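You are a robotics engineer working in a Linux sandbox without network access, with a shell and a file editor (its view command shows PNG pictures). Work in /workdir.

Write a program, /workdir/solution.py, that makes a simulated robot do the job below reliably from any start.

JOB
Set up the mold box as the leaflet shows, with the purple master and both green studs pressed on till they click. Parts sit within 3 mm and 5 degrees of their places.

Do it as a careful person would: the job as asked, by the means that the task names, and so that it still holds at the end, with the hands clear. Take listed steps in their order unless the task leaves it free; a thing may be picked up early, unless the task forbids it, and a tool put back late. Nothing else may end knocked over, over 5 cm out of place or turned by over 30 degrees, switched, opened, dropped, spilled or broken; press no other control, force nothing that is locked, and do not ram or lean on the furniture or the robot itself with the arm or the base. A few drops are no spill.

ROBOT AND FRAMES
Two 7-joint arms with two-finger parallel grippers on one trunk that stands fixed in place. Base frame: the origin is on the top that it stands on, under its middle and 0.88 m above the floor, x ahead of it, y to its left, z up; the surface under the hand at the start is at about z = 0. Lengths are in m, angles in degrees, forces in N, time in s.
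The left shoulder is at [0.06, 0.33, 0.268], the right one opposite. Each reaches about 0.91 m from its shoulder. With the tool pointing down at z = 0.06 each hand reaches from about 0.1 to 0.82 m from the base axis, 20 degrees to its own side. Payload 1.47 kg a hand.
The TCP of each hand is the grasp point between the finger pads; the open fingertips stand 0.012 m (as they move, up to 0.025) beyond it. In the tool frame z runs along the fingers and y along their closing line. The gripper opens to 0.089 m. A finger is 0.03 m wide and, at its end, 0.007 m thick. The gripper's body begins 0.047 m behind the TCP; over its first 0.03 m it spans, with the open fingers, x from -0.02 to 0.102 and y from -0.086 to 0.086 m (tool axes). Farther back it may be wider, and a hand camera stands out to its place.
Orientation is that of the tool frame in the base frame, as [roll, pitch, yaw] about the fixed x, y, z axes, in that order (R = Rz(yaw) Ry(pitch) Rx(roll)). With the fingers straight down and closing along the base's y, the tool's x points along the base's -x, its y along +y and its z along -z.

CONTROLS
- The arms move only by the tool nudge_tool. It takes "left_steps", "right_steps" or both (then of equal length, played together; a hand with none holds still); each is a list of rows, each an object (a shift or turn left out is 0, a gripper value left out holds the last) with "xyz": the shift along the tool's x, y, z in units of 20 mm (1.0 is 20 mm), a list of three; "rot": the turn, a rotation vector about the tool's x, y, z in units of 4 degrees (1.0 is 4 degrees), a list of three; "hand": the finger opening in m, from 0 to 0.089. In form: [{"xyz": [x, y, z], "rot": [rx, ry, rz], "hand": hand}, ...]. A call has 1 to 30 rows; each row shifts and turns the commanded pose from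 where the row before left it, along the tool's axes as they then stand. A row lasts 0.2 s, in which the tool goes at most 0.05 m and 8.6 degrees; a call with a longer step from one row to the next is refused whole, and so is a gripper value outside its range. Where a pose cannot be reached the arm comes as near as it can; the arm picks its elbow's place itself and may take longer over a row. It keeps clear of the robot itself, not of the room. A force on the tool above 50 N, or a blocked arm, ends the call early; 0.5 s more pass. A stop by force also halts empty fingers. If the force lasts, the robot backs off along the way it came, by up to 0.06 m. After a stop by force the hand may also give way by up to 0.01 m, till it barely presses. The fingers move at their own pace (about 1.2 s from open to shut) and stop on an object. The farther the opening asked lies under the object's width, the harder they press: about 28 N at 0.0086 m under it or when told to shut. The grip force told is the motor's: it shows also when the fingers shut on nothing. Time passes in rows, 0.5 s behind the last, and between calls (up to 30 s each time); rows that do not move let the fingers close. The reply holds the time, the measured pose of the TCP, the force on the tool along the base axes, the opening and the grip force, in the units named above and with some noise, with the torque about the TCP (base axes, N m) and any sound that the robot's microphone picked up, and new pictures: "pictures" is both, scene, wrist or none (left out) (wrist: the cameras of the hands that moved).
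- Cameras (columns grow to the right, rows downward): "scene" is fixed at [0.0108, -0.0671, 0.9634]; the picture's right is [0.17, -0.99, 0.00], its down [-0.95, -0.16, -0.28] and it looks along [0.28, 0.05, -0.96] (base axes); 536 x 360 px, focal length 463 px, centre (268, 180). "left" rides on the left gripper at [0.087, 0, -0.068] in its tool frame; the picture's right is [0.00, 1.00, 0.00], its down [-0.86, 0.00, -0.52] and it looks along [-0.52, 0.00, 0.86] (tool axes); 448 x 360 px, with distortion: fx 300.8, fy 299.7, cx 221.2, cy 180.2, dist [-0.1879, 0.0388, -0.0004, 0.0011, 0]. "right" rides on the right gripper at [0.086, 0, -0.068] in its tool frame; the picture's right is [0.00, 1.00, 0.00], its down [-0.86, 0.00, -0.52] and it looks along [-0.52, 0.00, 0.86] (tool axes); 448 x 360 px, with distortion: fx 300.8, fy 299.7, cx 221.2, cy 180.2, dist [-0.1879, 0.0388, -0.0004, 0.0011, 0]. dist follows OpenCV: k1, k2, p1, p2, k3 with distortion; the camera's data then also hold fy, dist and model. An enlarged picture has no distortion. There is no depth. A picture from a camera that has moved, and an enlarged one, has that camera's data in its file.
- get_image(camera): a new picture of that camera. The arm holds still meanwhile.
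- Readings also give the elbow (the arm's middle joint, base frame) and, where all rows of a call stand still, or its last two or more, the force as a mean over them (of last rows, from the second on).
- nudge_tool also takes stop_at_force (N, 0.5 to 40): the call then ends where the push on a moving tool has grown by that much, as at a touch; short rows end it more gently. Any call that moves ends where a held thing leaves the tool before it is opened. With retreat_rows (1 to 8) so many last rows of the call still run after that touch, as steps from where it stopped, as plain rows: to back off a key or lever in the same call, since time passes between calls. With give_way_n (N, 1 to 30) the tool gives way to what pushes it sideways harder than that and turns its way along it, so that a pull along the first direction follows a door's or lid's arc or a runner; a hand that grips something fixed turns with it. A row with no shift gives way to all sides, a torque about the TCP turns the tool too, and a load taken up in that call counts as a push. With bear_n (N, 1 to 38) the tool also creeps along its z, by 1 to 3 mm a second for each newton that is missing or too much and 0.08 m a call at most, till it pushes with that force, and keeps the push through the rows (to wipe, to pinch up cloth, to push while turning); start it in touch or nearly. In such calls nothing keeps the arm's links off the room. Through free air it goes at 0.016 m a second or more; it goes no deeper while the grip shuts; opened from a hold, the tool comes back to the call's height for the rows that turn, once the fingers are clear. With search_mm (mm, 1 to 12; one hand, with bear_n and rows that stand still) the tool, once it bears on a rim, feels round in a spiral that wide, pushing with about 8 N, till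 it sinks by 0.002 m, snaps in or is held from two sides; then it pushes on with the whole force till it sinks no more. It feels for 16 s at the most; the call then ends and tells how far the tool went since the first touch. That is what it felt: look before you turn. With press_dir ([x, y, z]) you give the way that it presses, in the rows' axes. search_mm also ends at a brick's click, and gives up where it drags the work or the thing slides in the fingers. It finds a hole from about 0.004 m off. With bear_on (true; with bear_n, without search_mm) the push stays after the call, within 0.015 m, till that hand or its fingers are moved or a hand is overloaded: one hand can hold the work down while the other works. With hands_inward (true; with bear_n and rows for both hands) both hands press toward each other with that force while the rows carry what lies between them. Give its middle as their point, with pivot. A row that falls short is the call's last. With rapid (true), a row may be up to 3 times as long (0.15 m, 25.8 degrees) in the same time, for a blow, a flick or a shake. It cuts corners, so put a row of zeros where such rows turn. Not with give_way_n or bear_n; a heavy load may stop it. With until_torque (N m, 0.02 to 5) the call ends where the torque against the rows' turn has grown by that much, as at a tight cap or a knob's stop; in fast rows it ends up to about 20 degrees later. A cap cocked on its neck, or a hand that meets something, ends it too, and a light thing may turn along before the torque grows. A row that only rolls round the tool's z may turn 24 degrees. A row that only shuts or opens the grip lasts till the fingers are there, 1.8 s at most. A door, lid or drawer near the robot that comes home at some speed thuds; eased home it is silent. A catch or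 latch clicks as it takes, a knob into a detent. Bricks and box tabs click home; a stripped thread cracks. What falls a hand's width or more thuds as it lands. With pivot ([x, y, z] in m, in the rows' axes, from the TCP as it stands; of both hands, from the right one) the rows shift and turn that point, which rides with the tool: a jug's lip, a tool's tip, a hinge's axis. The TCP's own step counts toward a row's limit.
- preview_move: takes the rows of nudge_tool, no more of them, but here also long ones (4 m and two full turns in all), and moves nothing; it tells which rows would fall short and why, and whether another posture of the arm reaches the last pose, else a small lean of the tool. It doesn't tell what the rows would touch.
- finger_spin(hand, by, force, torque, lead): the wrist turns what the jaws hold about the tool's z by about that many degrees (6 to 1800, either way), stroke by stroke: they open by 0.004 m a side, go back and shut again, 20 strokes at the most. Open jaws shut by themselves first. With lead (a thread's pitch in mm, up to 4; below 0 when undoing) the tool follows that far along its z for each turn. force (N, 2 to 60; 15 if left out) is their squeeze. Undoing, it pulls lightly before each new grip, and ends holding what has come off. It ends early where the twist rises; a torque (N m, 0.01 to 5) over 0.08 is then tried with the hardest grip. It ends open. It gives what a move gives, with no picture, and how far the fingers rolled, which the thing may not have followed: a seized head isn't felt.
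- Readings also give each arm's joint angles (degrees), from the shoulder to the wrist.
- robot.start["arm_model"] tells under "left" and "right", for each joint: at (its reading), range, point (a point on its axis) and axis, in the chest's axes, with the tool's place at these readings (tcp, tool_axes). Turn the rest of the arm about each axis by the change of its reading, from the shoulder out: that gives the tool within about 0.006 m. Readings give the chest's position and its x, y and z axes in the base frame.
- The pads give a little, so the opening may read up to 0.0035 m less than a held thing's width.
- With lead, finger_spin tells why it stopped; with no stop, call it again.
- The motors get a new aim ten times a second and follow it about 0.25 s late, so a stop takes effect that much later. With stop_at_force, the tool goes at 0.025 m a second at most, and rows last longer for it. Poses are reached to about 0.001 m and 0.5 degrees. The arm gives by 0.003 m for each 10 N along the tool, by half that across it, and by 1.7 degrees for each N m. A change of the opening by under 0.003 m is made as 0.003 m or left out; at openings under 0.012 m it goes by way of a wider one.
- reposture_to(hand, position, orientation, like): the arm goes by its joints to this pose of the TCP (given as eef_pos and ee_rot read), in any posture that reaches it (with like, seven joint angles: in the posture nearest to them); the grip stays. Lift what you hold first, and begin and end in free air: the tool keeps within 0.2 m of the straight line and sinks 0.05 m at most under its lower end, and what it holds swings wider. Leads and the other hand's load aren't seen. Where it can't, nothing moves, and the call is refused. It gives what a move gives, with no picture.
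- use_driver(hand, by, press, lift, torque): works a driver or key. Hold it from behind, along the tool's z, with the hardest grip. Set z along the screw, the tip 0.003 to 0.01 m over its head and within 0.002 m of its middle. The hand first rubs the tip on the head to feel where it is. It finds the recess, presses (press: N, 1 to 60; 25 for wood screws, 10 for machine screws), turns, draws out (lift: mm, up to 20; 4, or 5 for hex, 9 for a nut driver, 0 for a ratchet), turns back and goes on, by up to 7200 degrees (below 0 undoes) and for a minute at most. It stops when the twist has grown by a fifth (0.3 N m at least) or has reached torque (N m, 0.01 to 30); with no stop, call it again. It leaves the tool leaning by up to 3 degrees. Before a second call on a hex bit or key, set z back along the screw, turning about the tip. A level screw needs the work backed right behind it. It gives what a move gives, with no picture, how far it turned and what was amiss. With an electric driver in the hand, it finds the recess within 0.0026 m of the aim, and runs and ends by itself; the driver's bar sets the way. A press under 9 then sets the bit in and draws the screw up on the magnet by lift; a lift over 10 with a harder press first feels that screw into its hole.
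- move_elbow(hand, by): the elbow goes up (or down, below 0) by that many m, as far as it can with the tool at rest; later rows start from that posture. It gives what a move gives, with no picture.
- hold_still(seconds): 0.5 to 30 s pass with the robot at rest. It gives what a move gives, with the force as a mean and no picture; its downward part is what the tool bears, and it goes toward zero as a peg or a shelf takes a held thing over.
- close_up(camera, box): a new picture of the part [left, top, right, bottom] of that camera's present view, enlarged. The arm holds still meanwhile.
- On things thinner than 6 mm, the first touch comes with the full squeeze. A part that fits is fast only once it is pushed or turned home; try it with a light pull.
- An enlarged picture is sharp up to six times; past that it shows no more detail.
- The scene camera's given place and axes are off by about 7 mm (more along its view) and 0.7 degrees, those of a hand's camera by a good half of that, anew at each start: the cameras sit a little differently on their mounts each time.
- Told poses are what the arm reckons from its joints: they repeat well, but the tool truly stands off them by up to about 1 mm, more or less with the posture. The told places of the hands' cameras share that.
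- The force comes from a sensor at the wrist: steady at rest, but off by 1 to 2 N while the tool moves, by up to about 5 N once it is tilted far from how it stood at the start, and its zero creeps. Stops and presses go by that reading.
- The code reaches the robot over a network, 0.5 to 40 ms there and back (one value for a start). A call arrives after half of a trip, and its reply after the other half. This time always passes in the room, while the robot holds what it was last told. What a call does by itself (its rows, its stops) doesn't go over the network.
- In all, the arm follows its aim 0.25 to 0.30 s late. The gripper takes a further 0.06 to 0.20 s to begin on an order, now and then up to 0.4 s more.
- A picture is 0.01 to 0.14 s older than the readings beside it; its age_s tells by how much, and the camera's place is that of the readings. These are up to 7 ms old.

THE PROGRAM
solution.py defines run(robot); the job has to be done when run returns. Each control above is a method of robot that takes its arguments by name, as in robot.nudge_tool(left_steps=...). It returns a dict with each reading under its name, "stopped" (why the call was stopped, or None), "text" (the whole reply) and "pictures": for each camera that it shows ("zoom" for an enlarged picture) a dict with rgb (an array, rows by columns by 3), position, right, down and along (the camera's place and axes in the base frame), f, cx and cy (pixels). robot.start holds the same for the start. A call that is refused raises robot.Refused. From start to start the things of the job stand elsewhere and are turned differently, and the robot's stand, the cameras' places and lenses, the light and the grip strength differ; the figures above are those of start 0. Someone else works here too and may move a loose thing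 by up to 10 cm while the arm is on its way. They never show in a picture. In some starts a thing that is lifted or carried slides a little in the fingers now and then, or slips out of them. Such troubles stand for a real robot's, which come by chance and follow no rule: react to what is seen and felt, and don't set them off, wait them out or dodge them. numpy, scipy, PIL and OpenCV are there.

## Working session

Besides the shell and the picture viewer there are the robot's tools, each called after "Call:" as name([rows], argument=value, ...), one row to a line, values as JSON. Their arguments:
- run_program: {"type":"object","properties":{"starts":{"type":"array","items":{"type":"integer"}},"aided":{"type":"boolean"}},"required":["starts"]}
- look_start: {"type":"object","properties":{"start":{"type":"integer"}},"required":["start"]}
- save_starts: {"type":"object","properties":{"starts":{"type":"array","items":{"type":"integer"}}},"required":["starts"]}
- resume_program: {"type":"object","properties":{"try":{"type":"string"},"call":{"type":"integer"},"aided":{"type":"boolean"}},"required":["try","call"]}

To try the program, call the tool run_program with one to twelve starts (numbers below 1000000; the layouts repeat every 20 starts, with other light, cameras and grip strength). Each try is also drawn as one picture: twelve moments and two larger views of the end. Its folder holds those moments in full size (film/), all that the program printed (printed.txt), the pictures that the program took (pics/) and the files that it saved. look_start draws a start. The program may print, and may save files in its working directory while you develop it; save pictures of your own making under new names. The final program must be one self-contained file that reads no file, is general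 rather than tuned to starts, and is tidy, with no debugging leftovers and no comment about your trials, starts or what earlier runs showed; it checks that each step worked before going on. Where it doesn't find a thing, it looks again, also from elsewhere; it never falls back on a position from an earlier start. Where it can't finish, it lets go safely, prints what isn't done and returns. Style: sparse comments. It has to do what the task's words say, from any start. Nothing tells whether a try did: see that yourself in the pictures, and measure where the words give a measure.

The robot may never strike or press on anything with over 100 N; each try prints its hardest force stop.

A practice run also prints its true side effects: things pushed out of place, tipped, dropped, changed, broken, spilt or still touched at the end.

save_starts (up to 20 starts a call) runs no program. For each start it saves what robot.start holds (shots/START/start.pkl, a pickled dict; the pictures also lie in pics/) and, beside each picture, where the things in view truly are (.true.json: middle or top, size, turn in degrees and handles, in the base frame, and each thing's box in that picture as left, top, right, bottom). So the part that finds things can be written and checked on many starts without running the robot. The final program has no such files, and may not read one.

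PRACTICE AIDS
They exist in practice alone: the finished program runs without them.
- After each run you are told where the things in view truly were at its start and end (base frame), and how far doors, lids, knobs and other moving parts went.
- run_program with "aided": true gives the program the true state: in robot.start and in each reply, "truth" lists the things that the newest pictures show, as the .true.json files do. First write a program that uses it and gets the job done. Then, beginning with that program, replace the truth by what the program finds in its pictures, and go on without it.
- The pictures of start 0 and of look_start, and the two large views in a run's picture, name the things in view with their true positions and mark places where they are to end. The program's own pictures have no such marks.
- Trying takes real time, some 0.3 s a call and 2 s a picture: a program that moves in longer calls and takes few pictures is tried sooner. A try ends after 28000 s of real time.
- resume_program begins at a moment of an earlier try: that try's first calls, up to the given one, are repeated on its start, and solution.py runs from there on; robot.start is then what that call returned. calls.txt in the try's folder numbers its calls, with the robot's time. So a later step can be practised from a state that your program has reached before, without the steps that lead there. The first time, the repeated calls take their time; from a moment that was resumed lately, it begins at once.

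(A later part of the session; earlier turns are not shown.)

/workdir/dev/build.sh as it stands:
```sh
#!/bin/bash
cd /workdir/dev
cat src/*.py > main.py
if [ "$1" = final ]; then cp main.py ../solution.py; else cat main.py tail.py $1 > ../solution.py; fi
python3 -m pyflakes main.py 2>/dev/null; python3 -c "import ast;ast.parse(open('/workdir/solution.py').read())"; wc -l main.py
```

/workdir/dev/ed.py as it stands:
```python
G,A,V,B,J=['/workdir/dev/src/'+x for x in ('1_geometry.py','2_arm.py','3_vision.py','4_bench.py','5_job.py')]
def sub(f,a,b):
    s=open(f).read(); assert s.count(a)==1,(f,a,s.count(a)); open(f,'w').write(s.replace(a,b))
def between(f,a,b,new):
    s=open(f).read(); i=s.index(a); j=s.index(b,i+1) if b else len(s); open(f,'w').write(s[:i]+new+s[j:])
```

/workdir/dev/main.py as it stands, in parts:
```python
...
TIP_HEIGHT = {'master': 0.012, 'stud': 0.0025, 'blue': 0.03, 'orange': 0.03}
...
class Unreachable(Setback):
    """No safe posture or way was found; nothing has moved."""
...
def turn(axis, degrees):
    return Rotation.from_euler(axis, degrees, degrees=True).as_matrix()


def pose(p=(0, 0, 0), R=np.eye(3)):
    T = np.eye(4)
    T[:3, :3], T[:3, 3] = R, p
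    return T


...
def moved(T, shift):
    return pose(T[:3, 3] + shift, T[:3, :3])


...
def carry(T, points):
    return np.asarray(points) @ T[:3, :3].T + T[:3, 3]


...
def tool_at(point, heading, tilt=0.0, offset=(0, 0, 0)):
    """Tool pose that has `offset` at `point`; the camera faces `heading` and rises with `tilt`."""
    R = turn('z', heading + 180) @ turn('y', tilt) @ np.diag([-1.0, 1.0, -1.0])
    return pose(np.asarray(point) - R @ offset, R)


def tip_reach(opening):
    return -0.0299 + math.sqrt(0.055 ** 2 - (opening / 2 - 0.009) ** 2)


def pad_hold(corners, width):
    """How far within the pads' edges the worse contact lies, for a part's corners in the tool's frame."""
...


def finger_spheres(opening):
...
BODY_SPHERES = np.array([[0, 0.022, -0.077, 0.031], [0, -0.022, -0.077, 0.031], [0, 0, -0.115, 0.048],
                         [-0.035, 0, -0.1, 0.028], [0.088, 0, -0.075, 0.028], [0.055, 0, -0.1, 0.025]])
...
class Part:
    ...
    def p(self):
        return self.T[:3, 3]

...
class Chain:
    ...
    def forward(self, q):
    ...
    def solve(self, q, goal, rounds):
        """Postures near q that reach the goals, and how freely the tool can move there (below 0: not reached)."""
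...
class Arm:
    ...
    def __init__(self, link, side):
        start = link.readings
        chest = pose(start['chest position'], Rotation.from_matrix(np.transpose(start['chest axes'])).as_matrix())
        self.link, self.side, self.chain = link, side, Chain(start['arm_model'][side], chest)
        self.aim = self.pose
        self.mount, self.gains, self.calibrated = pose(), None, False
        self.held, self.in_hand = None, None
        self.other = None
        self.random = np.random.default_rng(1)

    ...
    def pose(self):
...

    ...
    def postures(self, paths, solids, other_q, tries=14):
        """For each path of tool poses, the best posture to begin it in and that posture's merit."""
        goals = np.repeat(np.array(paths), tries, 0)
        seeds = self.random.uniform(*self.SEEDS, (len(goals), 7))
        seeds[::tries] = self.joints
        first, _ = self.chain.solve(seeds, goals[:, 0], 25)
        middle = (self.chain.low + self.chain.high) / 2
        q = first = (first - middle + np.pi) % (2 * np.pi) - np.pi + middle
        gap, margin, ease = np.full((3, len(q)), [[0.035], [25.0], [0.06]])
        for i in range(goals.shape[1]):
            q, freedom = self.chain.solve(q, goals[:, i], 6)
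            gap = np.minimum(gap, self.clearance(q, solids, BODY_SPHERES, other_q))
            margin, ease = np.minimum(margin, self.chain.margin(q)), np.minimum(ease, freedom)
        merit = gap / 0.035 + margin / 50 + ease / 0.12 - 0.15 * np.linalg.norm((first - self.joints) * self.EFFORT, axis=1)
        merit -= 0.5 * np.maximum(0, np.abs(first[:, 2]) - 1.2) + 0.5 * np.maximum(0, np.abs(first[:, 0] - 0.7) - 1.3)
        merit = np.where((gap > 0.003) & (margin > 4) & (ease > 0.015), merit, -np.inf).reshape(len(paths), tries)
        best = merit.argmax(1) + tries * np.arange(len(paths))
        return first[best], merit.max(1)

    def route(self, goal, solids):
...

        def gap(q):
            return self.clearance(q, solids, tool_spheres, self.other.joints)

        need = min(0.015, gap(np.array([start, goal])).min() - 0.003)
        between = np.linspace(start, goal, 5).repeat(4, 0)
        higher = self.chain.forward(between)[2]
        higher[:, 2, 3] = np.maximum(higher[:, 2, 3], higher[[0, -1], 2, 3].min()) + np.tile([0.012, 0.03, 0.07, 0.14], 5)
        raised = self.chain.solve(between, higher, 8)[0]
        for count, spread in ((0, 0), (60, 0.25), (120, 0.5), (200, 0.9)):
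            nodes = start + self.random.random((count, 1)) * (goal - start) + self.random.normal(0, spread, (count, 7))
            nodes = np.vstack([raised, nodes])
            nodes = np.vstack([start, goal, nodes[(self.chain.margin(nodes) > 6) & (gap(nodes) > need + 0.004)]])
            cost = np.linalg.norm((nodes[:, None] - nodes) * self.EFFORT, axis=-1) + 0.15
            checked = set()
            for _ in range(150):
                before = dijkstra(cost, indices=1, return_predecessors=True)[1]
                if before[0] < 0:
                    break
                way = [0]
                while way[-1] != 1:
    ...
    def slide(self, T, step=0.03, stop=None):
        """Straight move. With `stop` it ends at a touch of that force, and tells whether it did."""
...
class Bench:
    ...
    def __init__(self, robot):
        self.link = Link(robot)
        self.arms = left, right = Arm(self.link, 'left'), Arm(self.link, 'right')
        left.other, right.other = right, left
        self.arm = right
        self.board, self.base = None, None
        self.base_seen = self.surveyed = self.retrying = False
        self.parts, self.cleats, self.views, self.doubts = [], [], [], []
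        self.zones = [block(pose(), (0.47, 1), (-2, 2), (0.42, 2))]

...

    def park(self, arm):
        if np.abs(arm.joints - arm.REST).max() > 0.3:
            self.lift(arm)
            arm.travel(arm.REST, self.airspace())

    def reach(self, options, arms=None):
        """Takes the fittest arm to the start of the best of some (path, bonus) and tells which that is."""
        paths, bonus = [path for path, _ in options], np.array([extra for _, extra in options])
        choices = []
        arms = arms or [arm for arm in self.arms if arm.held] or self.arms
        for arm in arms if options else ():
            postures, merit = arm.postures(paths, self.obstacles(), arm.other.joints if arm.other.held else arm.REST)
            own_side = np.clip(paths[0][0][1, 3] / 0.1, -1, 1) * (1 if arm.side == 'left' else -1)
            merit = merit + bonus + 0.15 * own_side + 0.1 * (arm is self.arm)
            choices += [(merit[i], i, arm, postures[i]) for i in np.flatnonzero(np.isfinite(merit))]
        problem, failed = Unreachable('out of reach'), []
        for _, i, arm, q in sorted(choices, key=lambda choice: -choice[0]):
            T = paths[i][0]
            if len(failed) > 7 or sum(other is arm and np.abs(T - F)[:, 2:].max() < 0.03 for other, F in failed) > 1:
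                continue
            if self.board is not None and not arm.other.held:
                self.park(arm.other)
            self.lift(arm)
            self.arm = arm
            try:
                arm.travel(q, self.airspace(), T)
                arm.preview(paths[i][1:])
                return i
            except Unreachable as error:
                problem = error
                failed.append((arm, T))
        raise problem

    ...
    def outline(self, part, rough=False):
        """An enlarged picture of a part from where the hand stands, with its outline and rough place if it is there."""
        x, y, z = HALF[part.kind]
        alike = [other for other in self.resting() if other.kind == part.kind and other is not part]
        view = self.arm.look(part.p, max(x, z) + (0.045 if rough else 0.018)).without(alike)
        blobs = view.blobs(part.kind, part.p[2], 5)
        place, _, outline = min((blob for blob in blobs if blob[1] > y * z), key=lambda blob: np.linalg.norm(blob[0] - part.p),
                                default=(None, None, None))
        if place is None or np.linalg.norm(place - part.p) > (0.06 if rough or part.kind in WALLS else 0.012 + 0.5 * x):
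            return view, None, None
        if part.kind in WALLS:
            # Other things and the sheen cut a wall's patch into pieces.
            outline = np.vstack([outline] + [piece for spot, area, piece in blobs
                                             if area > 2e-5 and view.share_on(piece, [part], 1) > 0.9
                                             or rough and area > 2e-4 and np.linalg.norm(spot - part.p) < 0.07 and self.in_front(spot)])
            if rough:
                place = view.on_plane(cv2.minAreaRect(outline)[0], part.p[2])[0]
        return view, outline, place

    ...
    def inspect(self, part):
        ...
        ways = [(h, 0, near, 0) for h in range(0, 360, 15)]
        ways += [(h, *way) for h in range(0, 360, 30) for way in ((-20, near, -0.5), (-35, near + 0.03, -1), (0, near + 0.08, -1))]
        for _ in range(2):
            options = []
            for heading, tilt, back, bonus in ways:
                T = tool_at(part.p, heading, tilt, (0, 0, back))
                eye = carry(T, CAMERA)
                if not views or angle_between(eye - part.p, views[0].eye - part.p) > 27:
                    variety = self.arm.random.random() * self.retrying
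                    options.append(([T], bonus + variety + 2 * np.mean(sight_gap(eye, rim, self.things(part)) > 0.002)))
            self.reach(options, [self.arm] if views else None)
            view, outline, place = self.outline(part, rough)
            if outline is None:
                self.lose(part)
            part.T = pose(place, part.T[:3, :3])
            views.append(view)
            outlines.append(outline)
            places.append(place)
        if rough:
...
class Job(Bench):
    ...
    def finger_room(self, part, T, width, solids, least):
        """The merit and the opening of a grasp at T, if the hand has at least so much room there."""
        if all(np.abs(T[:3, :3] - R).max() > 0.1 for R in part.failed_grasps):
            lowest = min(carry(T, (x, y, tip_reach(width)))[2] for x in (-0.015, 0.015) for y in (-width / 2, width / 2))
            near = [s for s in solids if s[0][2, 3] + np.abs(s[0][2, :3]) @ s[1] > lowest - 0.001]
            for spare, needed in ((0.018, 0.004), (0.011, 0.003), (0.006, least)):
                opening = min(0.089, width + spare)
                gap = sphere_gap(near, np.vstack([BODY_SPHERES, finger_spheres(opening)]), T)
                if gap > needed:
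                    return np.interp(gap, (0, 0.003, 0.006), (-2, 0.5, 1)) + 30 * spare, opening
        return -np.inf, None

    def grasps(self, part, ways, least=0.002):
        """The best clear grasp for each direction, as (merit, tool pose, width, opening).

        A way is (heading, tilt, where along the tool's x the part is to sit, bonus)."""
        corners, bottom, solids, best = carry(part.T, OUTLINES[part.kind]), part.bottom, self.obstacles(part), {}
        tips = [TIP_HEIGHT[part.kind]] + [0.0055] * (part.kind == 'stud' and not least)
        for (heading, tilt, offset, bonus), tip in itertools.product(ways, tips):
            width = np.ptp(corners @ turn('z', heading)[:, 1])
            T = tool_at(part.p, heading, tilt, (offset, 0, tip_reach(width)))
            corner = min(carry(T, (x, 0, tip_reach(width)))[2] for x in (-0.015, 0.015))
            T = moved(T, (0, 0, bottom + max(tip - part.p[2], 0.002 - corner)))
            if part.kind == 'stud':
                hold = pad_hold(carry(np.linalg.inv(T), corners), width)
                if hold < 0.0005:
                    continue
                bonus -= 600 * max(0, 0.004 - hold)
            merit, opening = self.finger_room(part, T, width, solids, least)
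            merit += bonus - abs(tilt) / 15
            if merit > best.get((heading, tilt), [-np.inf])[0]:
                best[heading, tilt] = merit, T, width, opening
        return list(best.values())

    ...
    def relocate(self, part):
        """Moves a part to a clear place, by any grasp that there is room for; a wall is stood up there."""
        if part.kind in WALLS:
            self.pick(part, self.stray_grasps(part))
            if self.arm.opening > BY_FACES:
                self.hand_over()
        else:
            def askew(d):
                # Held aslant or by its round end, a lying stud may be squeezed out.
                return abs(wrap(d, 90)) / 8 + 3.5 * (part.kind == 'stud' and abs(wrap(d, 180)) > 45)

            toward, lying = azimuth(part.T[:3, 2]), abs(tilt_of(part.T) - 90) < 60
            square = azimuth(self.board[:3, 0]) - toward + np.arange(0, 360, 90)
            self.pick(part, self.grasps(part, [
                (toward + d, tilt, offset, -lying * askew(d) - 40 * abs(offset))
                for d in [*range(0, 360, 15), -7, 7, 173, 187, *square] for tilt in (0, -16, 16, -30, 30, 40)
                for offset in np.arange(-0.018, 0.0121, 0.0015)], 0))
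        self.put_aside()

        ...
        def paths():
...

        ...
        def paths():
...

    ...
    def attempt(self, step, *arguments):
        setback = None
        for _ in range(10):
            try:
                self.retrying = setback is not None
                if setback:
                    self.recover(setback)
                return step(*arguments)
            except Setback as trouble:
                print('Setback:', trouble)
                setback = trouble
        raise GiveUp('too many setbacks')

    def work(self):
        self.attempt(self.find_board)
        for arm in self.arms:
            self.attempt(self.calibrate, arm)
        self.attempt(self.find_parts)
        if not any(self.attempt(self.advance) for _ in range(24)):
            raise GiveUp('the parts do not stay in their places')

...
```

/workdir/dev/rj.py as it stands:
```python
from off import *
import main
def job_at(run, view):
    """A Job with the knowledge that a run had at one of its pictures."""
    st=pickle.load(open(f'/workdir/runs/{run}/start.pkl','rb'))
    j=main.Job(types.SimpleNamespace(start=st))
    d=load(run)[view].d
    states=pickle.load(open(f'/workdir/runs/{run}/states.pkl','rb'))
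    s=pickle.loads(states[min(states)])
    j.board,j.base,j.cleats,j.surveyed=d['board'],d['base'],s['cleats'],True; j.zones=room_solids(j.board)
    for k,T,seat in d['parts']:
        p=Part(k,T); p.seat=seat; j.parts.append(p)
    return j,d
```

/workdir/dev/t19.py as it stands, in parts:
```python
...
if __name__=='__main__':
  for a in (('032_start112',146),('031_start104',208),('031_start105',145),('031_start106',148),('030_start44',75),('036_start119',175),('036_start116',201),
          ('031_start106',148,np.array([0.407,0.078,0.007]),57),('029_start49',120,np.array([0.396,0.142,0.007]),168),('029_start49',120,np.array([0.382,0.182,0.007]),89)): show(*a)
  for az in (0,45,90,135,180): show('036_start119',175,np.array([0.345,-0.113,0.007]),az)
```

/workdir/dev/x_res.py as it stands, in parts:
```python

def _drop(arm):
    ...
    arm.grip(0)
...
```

```bash
cd /workdir/dev; cp -r src src_038; python3 - <<'E'
from ed import *
# folding
sub(A,"""        self.aim = self.pose
        self.mount,""","""        self.aim = self.pose
        # Folded tight, an arm swings its elbow out by itself, and the left one stands next to a wall.
        self.walled = side == 'left'
        self.mount,""")
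sub(A,"""        gap, margin, ease = np.full((3, len(q)), [[0.035], [25.0], [0.06]])
""","""        gap, margin, ease, fold = np.full((4, len(q)), [[0.035], [25.0], [0.06], [0.0]])
""")
sub(A,"""np.minimum(ease, freedom)
""","""np.minimum(ease, freedom)
            fold = np.maximum(fold, np.degrees(q[:, 3]) - 166)
""")
sub(A,"""        merit = np.where((gap > 0.003)""","""        merit -= 0.3 * self.walled * fold + 2 * np.maximum(0, -1.05 - first[:, 1])
        merit = np.where((gap > 0.003)""")
sub(A,"""            nodes = np.vstack([raised, nodes])
""","""            nodes = np.vstack([raised, nodes[self.chain.forward(nodes)[2][:, 2, 2] < flattest]])
""")
sub(A,"""        raised = self.chain.solve(between, higher, 8)[0]
""","""        raised = self.chain.solve(between, higher, 8)[0]
        flattest = max(-0.6, higher[:, 2, 2].max() + 0.1)
""")
# reach
sub(B,"""    def reach(self, options, arms=None):
        \"\"\"Takes the fittest arm to the start of the best of some (path, bonus) and tells which that is.\"\"\"
""","""    def fitness(self, arm, T, loyalty):
        own_side = np.clip(T[1, 3] / 0.1, -1, 1) * (1 if arm.side == 'left' else -1)
        room_at_base = 1 if self.base is None else np.linalg.norm(self.base[:2, 3] - arm.chain.points[0, :2])
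        chance = 1.5 * arm.random.random() * (self.setbacks > 2)
        return 0.15 * own_side + loyalty * (arm is self.arm) - 20 * arm.walled * max(0, 0.31 - room_at_base) + chance

    def reach(self, options, arms=None, loyalty=0.1):
        \"\"\"Takes the fittest arm to the start of the best of some (path, bonus) and tells which that is.\"\"\"
""")
sub(B,"""            own_side = np.clip(paths[0][0][1, 3] / 0.1, -1, 1) * (1 if arm.side == 'left' else -1)
            merit = merit + bonus + 0.15 * own_side + 0.1 * (arm is self.arm)
""","""            merit = merit + bonus + self.fitness(arm, paths[0][0], loyalty)
""")
sub(B,"""        problem, failed = Unreachable('out of reach'), []
""","""        problem, failed = Unreachable('out of reach'), {arm: [] for arm in arms}
""")
sub(B,"""            if len(failed) > 7 or sum(other is arm and np.abs(T - F)[:, 2:].max() < 0.03 for other, F in failed) > 1:
""","""            if len(failed[arm]) > 5 or sum(np.abs(T - F)[:, 2:].max() < 0.03 for F in failed[arm]) > 1:
""")
sub(B,"failed.append((arm, T))","failed[arm].append(T)")
sub(B,"""        self.base_seen = self.surveyed = self.retrying = False
""","""        self.base_seen, self.surveyed, self.setbacks = False, False, 0
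""")
sub(B,"self.arm.random.random() * self.retrying","self.arm.random.random() * (self.setbacks > 0)")
sub(B,"self.reach(options, [self.arm] if views else None)","self.reach(options, loyalty=1.5 if views else 0.1)")
sub(B,"else 0.012 + 0.5 * x):","else 0.035):")
sub(B,"""        if rough:
            part.T = pose(crossing""","""        if rough or not wall:
            part.T = pose(crossing""")
sub(J,"""        for _ in range(10):
            try:
                self.retrying = setback is not None
""","""        for count in range(16):
            try:
                self.setbacks = count
""")
sub(J,"""    def work(self):
""","""    def work(self):
        self.attempt(self.draw_back)
""")
sub(B,"""    def park(self, arm):""","""    def draw_back(self):
        \"\"\"Takes the hands out from under the shelf.\"\"\"
        for arm in self.arms:
            if arm.aim[0, 3] > 0.38:
                arm.slide(moved(arm.aim, (0.37 - arm.aim[0, 3], 0, 0)), 0.005, stop=8)

    def park(self, arm):""")
# grasps: lowest clear height
between(J,"        tips = [TIP_HEIGHT","        return list(best.values())","""        tips = TIP_HEIGHT[part.kind] + np.array([0, 0.0025, 0.004, 0.005, 0.006] if part.kind == 'stud' and not least else [0])
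        for heading, tilt, offset, bonus in ways:
            width = np.ptp(corners @ turn('z', heading)[:, 1])
            centred = tool_at(part.p, heading, tilt, (offset, 0, tip_reach(width)))
            corner = min(carry(centred, (x, 0, tip_reach(width)))[2] for x in (-0.015, 0.015))
            for tip in tips:
                T = moved(centred, (0, 0, bottom + max(tip - part.p[2], 0.002 - corner)))
                hold = pad_hold(carry(np.linalg.inv(T), corners), width) if part.kind == 'stud' else 1
                if hold < -0.0015:
                    break
                merit, opening = self.finger_room(part, T, width, solids, least)
                merit += bonus - abs(tilt) / 15 - 600 * max(0, 0.004 - hold) - 1500 * max(0, 0.0005 - hold)
                if merit > best.get((heading, tilt), [-np.inf])[0]:
                    best[heading, tilt] = merit, T, width, opening
                if opening:
                    break
""")
sub(J,"for tilt in (0, -16, 16, -30, 30, 40)","for tilt in (0, 11, -16, 16, -30, 30, 40)")
E
./build.sh; time python3 t19.py
```

```text
1736 main.py
032_start112 [ 0.0266 -0.2223  0.016 ] az -20 n 18 t 5.6
   -5.1 head 85 d 105 tilt 0 w 0.0199 o 0.026 hold 4.5 [1.3 1.2]
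   -5.2 head 95 d 114 tilt 0 w 0.0205 o 0.039 hold 4.4 [1.1 1.2]
   -6.4 head 100 d 120 tilt 0 w 0.0208 o 0.032 hold 4.5 [1.1 1.1]
031_start104 [ 0.0929 -0.1381  0.016 ] az 36 n 158 t 2.2
   1.5 head -144 d -180 tilt 0 w 0.0140 o 0.032 hold 4.4 [1.5 1.4]
   0.7 head -151 d 173 tilt 0 w 0.0155 o 0.033 hold 4.4 [1.5 1.3]
   0.7 head -137 d -173 tilt 0 w 0.0155 o 0.033 hold 4.4 [1.5 1.3]
031_start105 [-0.0076  0.1662  0.016 ] az -42 n 72 t 4.9
   -3.1 head 108 d 150 tilt 0 w 0.0193 o 0.030 hold 4.5 [-2.2  1.3]
   -3.1 head -72 d -30 tilt 0 w 0.0193 o 0.030 hold 4.5 [-2.4  1.3]
   -3.3 head 138 d -180 tilt 11 w 0.0140 o 0.020 hold 0.4 [0.9 1.4]
031_start106 [0.086  0.1781 0.016 ] az 147 n 50 t 5.5
   -2.4 head 177 d 30 tilt 0 w 0.0193 o 0.037 hold 4.5 [1.3 1.2]
   -2.7 head 180 d 33 tilt 0 w 0.0196 o 0.038 hold 4.5 [1.3 1.2]
   -2.8 head -33 d 180 tilt 11 w 0.0140 o 0.020 hold 0.4 [0.9 1.2]
030_start44 [ 0.0232 -0.1632  0.016 ] az -147 n 103 t 5.0
   -2.8 head -147 d 0 tilt 40 w 0.0140 o 0.020 hold 3.2 [ 1.6 -inf]
   -3.0 head -147 d 0 tilt 30 w 0.0140 o 0.020 hold 1.8 [1.6 0.9]
   -3.2 head 33 d -180 tilt -30 w 0.0140 o 0.020 hold 3.5 [-inf -inf]
036_start119 [ 0.1086 -0.1555  0.007 ] az 116 n 4 t 6.3
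   -12.3 head -154 d 90 tilt 11 w 0.0180 o 0.024 hold -1.5 [-inf -inf]
   -13.3 head -169 d 75 tilt 11 w 0.0199 o 0.026 hold -1.0 [-inf -inf]
   -14.0 head 176 d 60 tilt 11 w 0.0208 o 0.027 hold -0.5 [-inf -inf]
036_start116 [-0.0075  0.3014  0.007 ] az 76 n 41 t 5.8
   -0.2 head -104 d 180 tilt 0 w 0.0140 o 0.020 hold 3.1 [-inf -inf]
   -3.0 head -90 d -166 tilt 0 w 0.0168 o 0.023 hold 1.9 [-inf -inf]
   -3.0 head 90 d 14 tilt 0 w 0.0168 o 0.023 hold 1.9 [-inf -inf]
031_start106 [0.1342 0.076  0.007 ] az 57 n 14 t 6.4
   -7.4 head 180 d 122 tilt 0 w 0.0208 o 0.032 hold 3.6 [1.4 1.3]
   -8.1 head 177 d 120 tilt 0 w 0.0208 o 0.027 hold 3.1 [1.4 1.3]
   -8.3 head -168 d 135 tilt 0 w 0.0206 o 0.027 hold 2.0 [1.4 1.3]
029_start49 [0.1202 0.1311 0.007 ] az 168 n 2 t 6.2
   -9.5 head -12 d -180 tilt 40 w 0.0140 o 0.020 hold -0.8 [-inf  1.1]
   -15.4 head -132 d 60 tilt 11 w 0.0208 o 0.027 hold -1.0 [1.1 0.6]
029_start49 [0.1087 0.1711 0.007 ] az 89 n 0 t 6.6
036_start119 [ 0.1093 -0.1547  0.007 ] az 0 n 1 t 6.7
   -7.2 head 180 d -180 tilt 11 w 0.0140 o 0.020 hold -0.8 [-inf -inf]
036_start119 [ 0.108 -0.154  0.007] az 45 n 3 t 6.3
   -12.7 head -165 d 150 tilt 11 w 0.0193 o 0.025 hold -1.3 [1.  0.8]
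   -12.9 head 180 d 135 tilt 11 w 0.0206 o 0.027 hold -0.8 [-inf -inf]
   -14.0 head 165 d 120 tilt 11 w 0.0208 o 0.027 hold -0.4 [-inf -inf]
036_start119 [ 0.108 -0.154  0.007] az 90 n 5 t 6.6
   -10.2 head 180 d 90 tilt 11 w 0.0180 o 0.024 hold -0.5 [0.9 0.9]
   -12.8 head 180 d 90 tilt -16 w 0.0180 o 0.024 hold -1.4 [1.3 0.8]
   -13.6 head -0 d -90 tilt 30 w 0.0180 o 0.024 hold -1.3 [1.2 0.8]
036_start119 [ 0.1093 -0.1547  0.007 ] az 135 n 3 t 6.4
   -11.5 head 180 d 45 tilt 11 w 0.0206 o 0.027 hold 0.2 [0.9 0.9]
   -11.6 head 165 d 30 tilt 11 w 0.0193 o 0.025 hold -1.0 [-inf -inf]
   -14.7 head -165 d 60 tilt 11 w 0.0208 o 0.027 hold -0.8 [-inf -inf]
036_start119 [ 0.1093 -0.1547  0.007 ] az 180 n 3 t 6.6
   -6.1 head 180 d 0 tilt 11 w 0.0140 o 0.020 hold -0.2 [-inf -inf]
   -10.1 head 165 d -15 tilt 11 w 0.0171 o 0.023 hold -1.1 [-inf -inf]
   -10.1 head -165 d 15 tilt 11 w 0.0171 o 0.023 hold -1.1 [-inf -inf]
real	1m59.043s
user	2m2.581s
sys	0m0.507s
```

```bash
cd /workdir/dev; python3 - <<'E'
from ed import *
sub(J,"for tilt in (0, 11, -16, 16, -30, 30, 40)","for tilt in (0, 7, 11, -16, 16, -30, 30, 40)")
sub(J,"np.vstack([BODY_SPHERES, finger_spheres(opening)])","np.vstack([BODY_SPHERES + (0, 0, 0, 0.003), finger_spheres(opening)])")
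s=open('t19.py').read()
s=s.replace("for a in (('032_start112',146),('031_start104',208),('031_start105',145),('031_start106',148),('030_start44',75),('036_start119',175),('036_start116',201),\n          ","for a in (('036_start119',175),('036_start116',201),")
open('t28.py','w').write(s)
E
./build.sh; time python3 t28.py
```

```text
1736 main.py
036_start119 [ 0.1086 -0.1555  0.007 ] az 116 n 7 t 7.7
   -12.2 head -154 d 90 tilt 7 w 0.0180 o 0.024 hold -1.5 [1.1 0.7]
   -12.4 head -154 d 90 tilt 11 w 0.0180 o 0.024 hold -1.5 [  1. -inf]
   -13.5 head -169 d 75 tilt 11 w 0.0199 o 0.026 hold -1.0 [1.  0.8]
036_start116 [-0.0075  0.3014  0.007 ] az 76 n 46 t 7.4
   -0.2 head -104 d 180 tilt 0 w 0.0140 o 0.020 hold 3.1 [-inf -inf]
   -3.0 head -90 d -166 tilt 0 w 0.0168 o 0.023 hold 1.9 [-inf -inf]
   -3.0 head 90 d 14 tilt 0 w 0.0168 o 0.023 hold 1.9 [-inf -inf]
031_start106 [0.1342 0.076  0.007 ] az 57 n 17 t 7.7
   -7.4 head 180 d 122 tilt 0 w 0.0208 o 0.032 hold 3.6 [1.4 1.3]
   -8.1 head 177 d 120 tilt 0 w 0.0208 o 0.027 hold 3.1 [1.4 1.3]
   -8.3 head -168 d 135 tilt 0 w 0.0206 o 0.027 hold 2.0 [1.4 1.3]
029_start49 [0.1202 0.1311 0.007 ] az 168 n 3 t 7.7
   -9.5 head -12 d -180 tilt 40 w 0.0140 o 0.020 hold -0.8 [-inf  1.1]
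   -12.8 head -147 d 45 tilt 7 w 0.0206 o 0.027 hold -0.7 [1.2 0.9]
   -15.4 head -132 d 60 tilt 11 w 0.0208 o 0.027 hold -1.0 [1.1 0.7]
029_start49 [0.1087 0.1711 0.007 ] az 89 n 0 t 8.2
036_start119 [ 0.1093 -0.1547  0.007 ] az 0 n 2 t 8.3
   -7.1 head 180 d -180 tilt 7 w 0.0140 o 0.020 hold -0.7 [1. 1.]
   -7.3 head 180 d -180 tilt 11 w 0.0140 o 0.020 hold -0.8 [0.9 0.9]
036_start119 [ 0.108 -0.154  0.007] az 45 n 5 t 8.0
   -12.7 head 180 d 135 tilt 7 w 0.0206 o 0.027 hold -0.7 [1. 1.]
   -12.7 head -165 d 150 tilt 11 w 0.0193 o 0.025 hold -1.3 [1.  0.8]
   -12.9 head 180 d 135 tilt 11 w 0.0206 o 0.027 hold -0.8 [0.9 0.9]
036_start119 [ 0.108 -0.154  0.007] az 90 n 7 t 8.5
   -10.2 head 180 d 90 tilt 11 w 0.0180 o 0.024 hold -0.5 [0.9 0.9]
   -10.4 head 180 d 90 tilt 7 w 0.0180 o 0.024 hold -0.5 [1.2 1.2]
   -12.8 head 180 d 90 tilt -16 w 0.0180 o 0.024 hold -1.4 [1.3 1.1]
036_start119 [ 0.1093 -0.1547  0.007 ] az 135 n 3 t 7.9
   -11.5 head 180 d 45 tilt 11 w 0.0206 o 0.027 hold 0.2 [0.9 0.9]
   -12.6 head 180 d 45 tilt 7 w 0.0206 o 0.027 hold -0.7 [1. 1.]
   -15.0 head -165 d 60 tilt 11 w 0.0208 o 0.027 hold -0.8 [1.  0.7]
036_start119 [ 0.1093 -0.1547  0.007 ] az 180 n 2 t 8.3
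   -6.2 head 180 d 0 tilt 11 w 0.0140 o 0.020 hold -0.2 [0.9 0.9]
   -6.4 head 180 d 0 tilt 7 w 0.0140 o 0.020 hold -0.3 [1. 1.]
real	1m41.558s
user	1m43.670s
sys	0m0.363s
```

```bash
cd /workdir/dev; (echo "NAME,CALL,DROPS='036_start119',163,[]"; cat x_res.py) > x_tmp.py; ./build.sh x_tmp.py
```

```text
1736 main.py
```

Call:
resume_program(try="036_start119", call=163)

```text
start 119: the program ran to its end; ended at 594 s after 253 calls; force stops 0; side effects: none; picture: runs/039_start119/film.png
truly, at the start (base frame, m): grooved base middle [0.229, 0.046, 0.022], turned -109.0 degrees; blue wall middle [0.215, 0.295, 0.036], turned 0.0 degrees; orange wall middle [0.249, -0.155, 0.036], turned 0.0 degrees; blue wall middle [0.215, 0.235, 0.036], turned 0.0 degrees; orange wall middle [0.249, -0.215, 0.036], turned 0.0 degrees; paperweight master middle [0.191, -0.104, 0.023], turned 111.0 degrees; locating stud middle [0.203, 0.212, 0.016], turned -104.0 degrees; locating stud middle [0.343, -0.113, 0.007], turned 25.0 degrees; paint shaker plug middle [0.623, 0.2, 0.24], turned -90.0 degrees; mold box leaflet middle [0.455, -0.02, 0.133], turned -90.0 degrees; paint shaker rubber cup middle [0.403, 0.28, 0.082], slid to -0.0 (shut 0.0, open 0.004); paint shaker middle [0.403, 0.28, 0.035], turned -90.0 degrees; paint shaker cord middle [0.577, 0.217, 0.062]; mold making board middle [0.235, 0.04, 0.01], turned -90.0 degrees; ultraviolet lamp middle [0.368, -0.37, 0.048], turned -90.0 degrees; resin stirrer plug middle [0.623, 0.4, 0.24], turned -90.0 degrees
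truly, at the end (base frame, m): grooved base middle [0.231, 0.045, 0.022], turned -108.0 degrees; blue wall middle [0.268, 0.033, 0.048], turned 72.0 degrees; orange wall middle [0.218, 0.008, 0.048], turned -18.0 degrees; blue wall middle [0.192, 0.058, 0.048], turned 72.0 degrees; orange wall middle [0.243, 0.084, 0.048], turned -18.0 degrees; paperweight master middle [0.231, 0.045, 0.041], turned 154.0 degrees; locating stud middle [0.215, 0.078, 0.036], turned -38.0 degrees; locating stud middle [0.247, 0.013, 0.036], turned 5.0 degrees; ink bottle middle [0.515, -0.347, 0.578], turned -108.0 degrees; ink bottle middle [0.518, -0.3, 0.578], turned -110.0 degrees; ink bottle middle [0.517, -0.395, 0.578], turned -112.0 degrees; ink bottle middle [0.519, -0.254, 0.578], turned -58.0 degrees; ink bottle middle [0.516, -0.443, 0.578], turned -91.0 degrees; ink bottle middle [0.517, -0.202, 0.578], turned -100.0 degrees; resin stirrer head middle [0.346, 0.5, 0.299], slid to 0.0 (shut 0.0, open 0.11)
truly, parts that move: paint shaker rubber cup slides from 0 (shut) to 4 (open) mm: -0 at the start, -0 to -0 on the way, -0 at the end; resin stirrer head slides from 0 (shut) to 110 (open) mm: 0 at the start, 0 to 0 on the way, 0 at the end; ultraviolet lamp tray slides from 0 (shut) to 130 (open) mm: 0 at the start, 0 to 0 on the way, 0 at the end; ultraviolet lamp start button slides from 0 (shut) to 3 (open) mm: -0 at the start, -0 to -0 on the way, -0 at the end; resin stirrer power switch turns from 0 (shut) to 40 (open) degrees: -0 at the start, -0 to -0 on the way, -0 at the end
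The mold box is set up.
END calls 416 views 40 cpu 16
```

```bash
cd /workdir/runs/039_start119; grep -v "hardest press" log.txt | head -40 | cut -c1-220; sed -n 1,32p moves.txt | cut -c1-220
```

```text
STEP #163 advance ['stud'] t=248 cpu=0
  inspect 0.32 right stud [ 0.3434 -0.1134  0.007 ] tilt 90 az 115 | no truth
  refine 0.17 n48 stud [ 0.3432 -0.1134  0.007 ] tilt 90 az 116 | no truth
  picked #180 right head -154 w 0.0168 in_hand [-0.006  0.     0.027] q [  25.   -9.   12.  143.    4.   53. -172.]
      #190 touch 2.5 at [ 0.2  0.3 30.6]
  let go #190 [ 0.235  -0.0934  0.0436] part [ 0.2349 -0.0873  0.0166] head -90 q [-15. -33.  79. 160.  55.  41. 104.]
  inspect 0.10 right stud [ 0.2347 -0.08    0.016 ] tilt 90 az -180 | no truth
  refine 0.01 n48 stud [ 0.2344 -0.0796  0.016 ] tilt 90 az -180 | no truth
  picked #206 right head -180 w 0.014 in_hand [-0.0052 -0.      0.0206] q [  24.  -28.   33.  158.   20.   47. -140.]
      #211 touch 2.5 at [-0.1  0.6 29.8]
  let go #211 [0.2363 0.0341 0.0784] part [0.2278 0.049  0.0659] head 120 q [   6.   17.   29.  146.   84.   60. -160.]
    shade 1.19
    shade 1.22
  inspect 0.07 right stud [0.2313 0.0432 0.064 ] tilt 0 az -148 | no truth
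  refine 0.02 n48 stud [0.2316 0.0431 0.064 ] tilt 0 az -148 | no truth
  picked #227 right head 120 w 0.014 in_hand [0.0029 0.     0.0184] q [ 20.  -3.  45. 139.   3.  43. -57.]
  base True [0.2295 0.046  0.0269] 161.3 0.07 [4] no truth
  HELD stud not in view 0.014
      #233 touch 5 at [-0.  -0.1 10.3]
      #234 touch 9 at [-0.  -0.2 10.3]
      #235 nudge_tool ['the right tool went since the first touch: [-0.0001, -0.0013, -0.0062]', 'heard: snap', 'stopped in row 3 (right hand): it sank and bears again, or is held from two sides; the commanded pose is no
  let go #235 [0.2463 0.0106 0.0542] part [0.2451 0.0132 0.0358] head 116 q [ 18.   5.  42. 146.  -7.  30. -50.]
  base True [0.2297 0.0463 0.027 ] 161.2 0.07 [4] no truth
STEP #238 advance ['blue'] t=363 cpu=13
  refine 0.04 n48 blue [0.2153 0.2353 0.036 ] tilt 0 az -180 | no truth
  refine 0.91 n48 blue [0.2153 0.2351 0.036 ] tilt 0 az -180 | no truth
  picked #250 right head 0 w 0.006 in_hand [-0.      0.      0.0279] q [ 49.  29.  32.  94. -17.  62.  85.]
  base True [0.2293 0.0461 0.0266] 161.3 0.05 [3] no truth
  HELD blue not in view 0.006
      #258 touch 3 at [0.1 0.3 7.7]
      #261 touch 7 at [0.5 0.4 4.7]
  let go #261 [0.192  0.0594 0.0759] part [0.192  0.0593 0.048 ] head 71 q [ 42.   5.  29. 140.  -4.  36.   3.]
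STEP #262 advance ['blue'] t=394 cpu=13
  refine 0.13 n48 blue [0.1917 0.0592 0.0477] tilt 0 az -109 | no truth
  seated True drift -0.4 [4] blue [0.1913 0.0594 0.0477] tilt 0 az -109 | no truth
  refine 0.05 n48 blue [0.2151 0.2952 0.036 ] tilt 0 az -180 | no truth
  refine 0.33 n48 blue [0.2151 0.295  0.036 ] tilt 0 az -180 | no truth
  picked #279 right head 0 w 0.006 in_hand [0.0004 0.     0.028 ] q [ 47.  47.  47.  73. -34.  73.  93.]
  base True [0.2295 0.046  0.0268] 161.3 0.03 [3] no truth
  HELD blue not in view 0.006
164 reposture_to left [0.366, 0.1015, 0.426] [-160.3, -3.1, -113.4] [15.5, -34.1, 14.8, 120.4, 9.5, 72.8, -84.8] [-0.1, 0.3, -0.5] 0.0 [15.0, -34.0, 15.0, 120.0, 10.0, 73.0, -85.0] None
165 reposture_to left [0.2891, 0.3305, 0.6983] [-157.0, 33.6, -142.9] [1.0, -39.9, -0.3, 79.9, -0.4, 100.2, -149.5] [-0.2, -0.4, -0.6] 0.0 [0.0, -40.0, 0.0, 80.0, 0.0, 100.0, -150.0] None
166 reposture_to right [0.4105, -0.189, 0.4728] [170.6, 18.0, 165.9] [10.5, -31.0, 8.5, 111.3, 2.9, 79.3, -148.9] [0.0, -0.2, -0.7] 0.03 [9.0, -31.0, 9.0, 111.0, 4.0, 79.0, -149.0] None
167 reposture_to right [0.3393, -0.1171, 0.1975] [-180.0, 0.0, 180.0] [20.6, -21.9, 15.6, 143.0, 6.8, 58.3, -148.5] [0.2, -0.4, -0.2] 0.03 [18.0, -22.0, 18.0, 143.0, 8.0, 59.0, -149.0] None
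168 reposture_to right [0.3395, -0.1167, 0.1274] [-180.0, -0.1, 180.0] [18.4, -14.6, 19.1, 149.4, 6.8, 44.7, -147.9] [-0.1, -0.3, -0.5] 0.03 [18.0, -15.0, 20.0, 149.0, 7.0, 45.0, -148.0] None
170 reposture_to right [0.3378, -0.1141, 0.1276] [-180.0, 0.0, 104.9] [14.6, -15.0, 23.5, 149.3, 8.4, 44.9, -73.5] [0.2, -0.3, -0.2] 0.03 [17.0, -15.0, 21.0, 149.0, 7.0, 45.0, -73.0] None
172 reposture_to right [0.3409, -0.1146, 0.125] [-180.0, -7.1, -154.7] [25.3, -8.2, 11.4, 142.9, 3.7, 52.2, -171.3] [0.2, -0.5, -0.6] 0.03 [29.0, -8.0, 7.0, 143.0, 3.0, 52.0, -171.0] None
174 nudge_tool right [0.3407, -0.1147, 0.1249] [-180.0, -7.1, -154.7] [25.2, -8.2, 11.5, 142.9, 3.8, 52.2, -171.3] [0.2, -0.4, -0.8] 0.0239 (1, None) None
176 nudge_tool right [0.34, -0.115, 0.1145] [-180.0, -7.2, -154.7] [25.2, -7.1, 11.5, 143.7, 3.6, 50.3, -171.2] [-0.1, 0.0, -0.5] 0.0239 (1, None) None
177 nudge_tool right [0.341, -0.1149, 0.0739] [-180.0, -7.2, -154.7] [25.1, -1.2, 11.7, 145.7, 2.4, 42.5, -170.3] [0.0, -0.3, -0.6] 0.0239 (9, 5) None
178 nudge_tool right [0.341, -0.1147, 0.0345] [-180.0, -7.1, -154.7] [25.0, 5.5, 11.6, 146.7, 0.5, 34.9, -169.0] [-0.1, -0.3, 0.9] 0.0239 (9, 5) None
179 nudge_tool right [0.341, -0.1148, 0.0345] [180.0, -7.1, -154.2] [25.0, 5.5, 11.7, 146.7, 0.4, 35.0, -169.4] [0.2, -0.3, 0.0] 0.0168 (1, None) None
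180 nudge_tool right [0.3409, -0.1153, 0.1278] [180.0, -7.1, -154.2] [24.9, -8.7, 11.7, 142.7, 3.8, 52.9, -171.9] [0.0, -0.1, -0.8] 0.0168 (8, None) None
181 nudge_tool right [0.3204, -0.1014, 0.143] [-177.7, -5.8, 164.1] [27.3, -13.2, 11.9, 144.5, 7.6, 53.9, -130.2] [0.3, -0.2, -0.5] 0.0168 (7, None) None
182 nudge_tool right [0.2997, -0.0923, 0.1531] [-175.9, -3.9, 122.6] [24.4, -18.0, 17.4, 146.9, 12.0, 54.5, -89.3] [0.3, -0.2, -0.2] 0.0168 (7, None) None
183 nudge_tool right [0.2815, -0.0852, 0.1589] [-175.0, -1.3, 80.7] [20.4, -22.5, 24.0, 148.8, 16.8, 55.2, -48.2] [0.1, -0.6, -0.6] 0.0168 (7, None) None
184 nudge_tool right [0.2652, -0.0821, 0.1584] [-175.8, 1.0, 38.5] [15.5, -27.5, 31.5, 151.3, 22.4, 55.4, -7.8] [-0.2, -0.3, -0.1] 0.0168 (7, None) None
185 nudge_tool right [0.2517, -0.0818, 0.1536] [-177.7, 2.4, -3.9] [8.6, -33.2, 40.9, 153.2, 29.5, 56.8, 31.3] [0.1, -0.2, -0.5] 0.0168 (7, None) None
186 nudge_tool right [0.2404, -0.0863, 0.1421] [-179.9, 2.0, -46.7] [1.7, -39.9, 49.9, 155.1, 37.3, 59.2, 69.5] [0.0, -0.4, -0.4] 0.0168 (7, None) None
187 nudge_tool right [0.235, -0.094, 0.1281] [179.9, 0.2, -89.9] [-4.1, -47.0, 57.7, 156.8, 44.8, 61.9, 107.9] [-0.1, -0.4, -0.6] 0.0168 (7, None) None
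189 nudge_tool right [0.2346, -0.0931, 0.056] [179.9, 0.2, -89.8] [-12.1, -35.6, 74.5, 160.3, 53.4, 44.6, 105.1] [-0.2, -0.6, -0.9] 0.0168 (15, 5) None
190 nudge_tool right [0.235, -0.0934, 0.0436] [179.9, 0.2, -89.8] [-15.2, -32.8, 78.7, 160.4, 54.6, 40.9, 104.5] [-0.1, -0.4, 0.1] 0.0168 (30, 2.5) stopped in row 15 (right hand): the force on the tool change
191 nudge_tool right [0.235, -0.0934, 0.0435] [179.9, 0.2, -89.8] [-15.2, -32.7, 78.7, 160.4, 54.6, 40.9, 104.5] [0.1, -0.4, -0.4] 0.0332 (1, None) None
192 nudge_tool right [0.2344, -0.0943, 0.115] [179.9, 0.3, -89.8] [-4.5, -45.5, 59.9, 157.9, 46.4, 59.0, 107.5] [0.4, -0.5, -0.7] 0.0332 (6, None) None
193 reposture_to right [0.2352, -0.0875, 0.1278] [179.9, 0.2, -89.8] [-4.5, -46.1, 58.7, 156.0, 44.9, 61.3, 108.6] [0.2, -0.6, -0.6] 0.0332 [-5.0, -46.0, 59.0, 156.0, 45.0, 62.0, 109.0] None
195 reposture_to right [0.2354, -0.0797, 0.1282] [-179.9, 0.1, 15.3] [-0.7, -40.4, 56.0, 155.3, 39.8, 57.4, 8.4] [-0.2, -0.6, -0.6] 0.0332 [-2.0, -42.0, 57.0, 155.0, 41.0, 58.0, 7.0] None
197 reposture_to right [0.233, -0.0798, 0.1343] [179.7, -0.6, 97.8] [13.2, -33.8, 43.1, 156.8, 28.9, 52.3, -65.1] [0.1, -0.5, -0.2] 0.0332 [12.0, -34.0, 44.0, 157.0, 30.0, 53.0, -66.0] None
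198 reposture_to right [0.2301, -0.0801, 0.1244] [-180.0, 0.0, -179.5] [24.4, -28.2, 32.8, 158.2, 20.1, 47.8, -140.2] [0.3, -0.2, -0.6] 0.0332 [25.0, -28.0, 32.0, 158.0, 19.0, 48.0, -140.0] None
200 nudge_tool right [0.2298, -0.0801, 0.1246] [-180.0, 0.1, -179.6] [24.5, -28.3, 32.9, 158.2, 20.2, 47.9, -140.1] [0.1, -0.1, -0.6] 0.0332 (1, None) None
202 nudge_tool right [0.2289, -0.0799, 0.1147] [-180.0, 0.0, -179.6] [24.4, -26.6, 33.5, 159.0, 20.3, 45.5, -139.8] [0.3, -0.9, -0.7] 0.0332 (1, None) None
203 nudge_tool right [0.229, -0.0799, 0.0771] [180.0, 0.0, -179.7] [23.2, -19.0, 36.1, 161.4, 19.2, 35.7, -138.3] [0.2, -0.3, -0.7] 0.0332 (8, 5) None
204 nudge_tool right [0.2292, -0.0795, 0.0366] [180.0, 0.0, -179.6] [19.7, -8.6, 39.4, 162.8, 13.2, 24.5, -133.7] [0.0, -0.2, -0.2] 0.0332 (8, 5) None
```

```bash
cd /workdir/dev; ./build.sh; rm -rf src_040; cp -r src src_040
```

```text
1736 main.py
```

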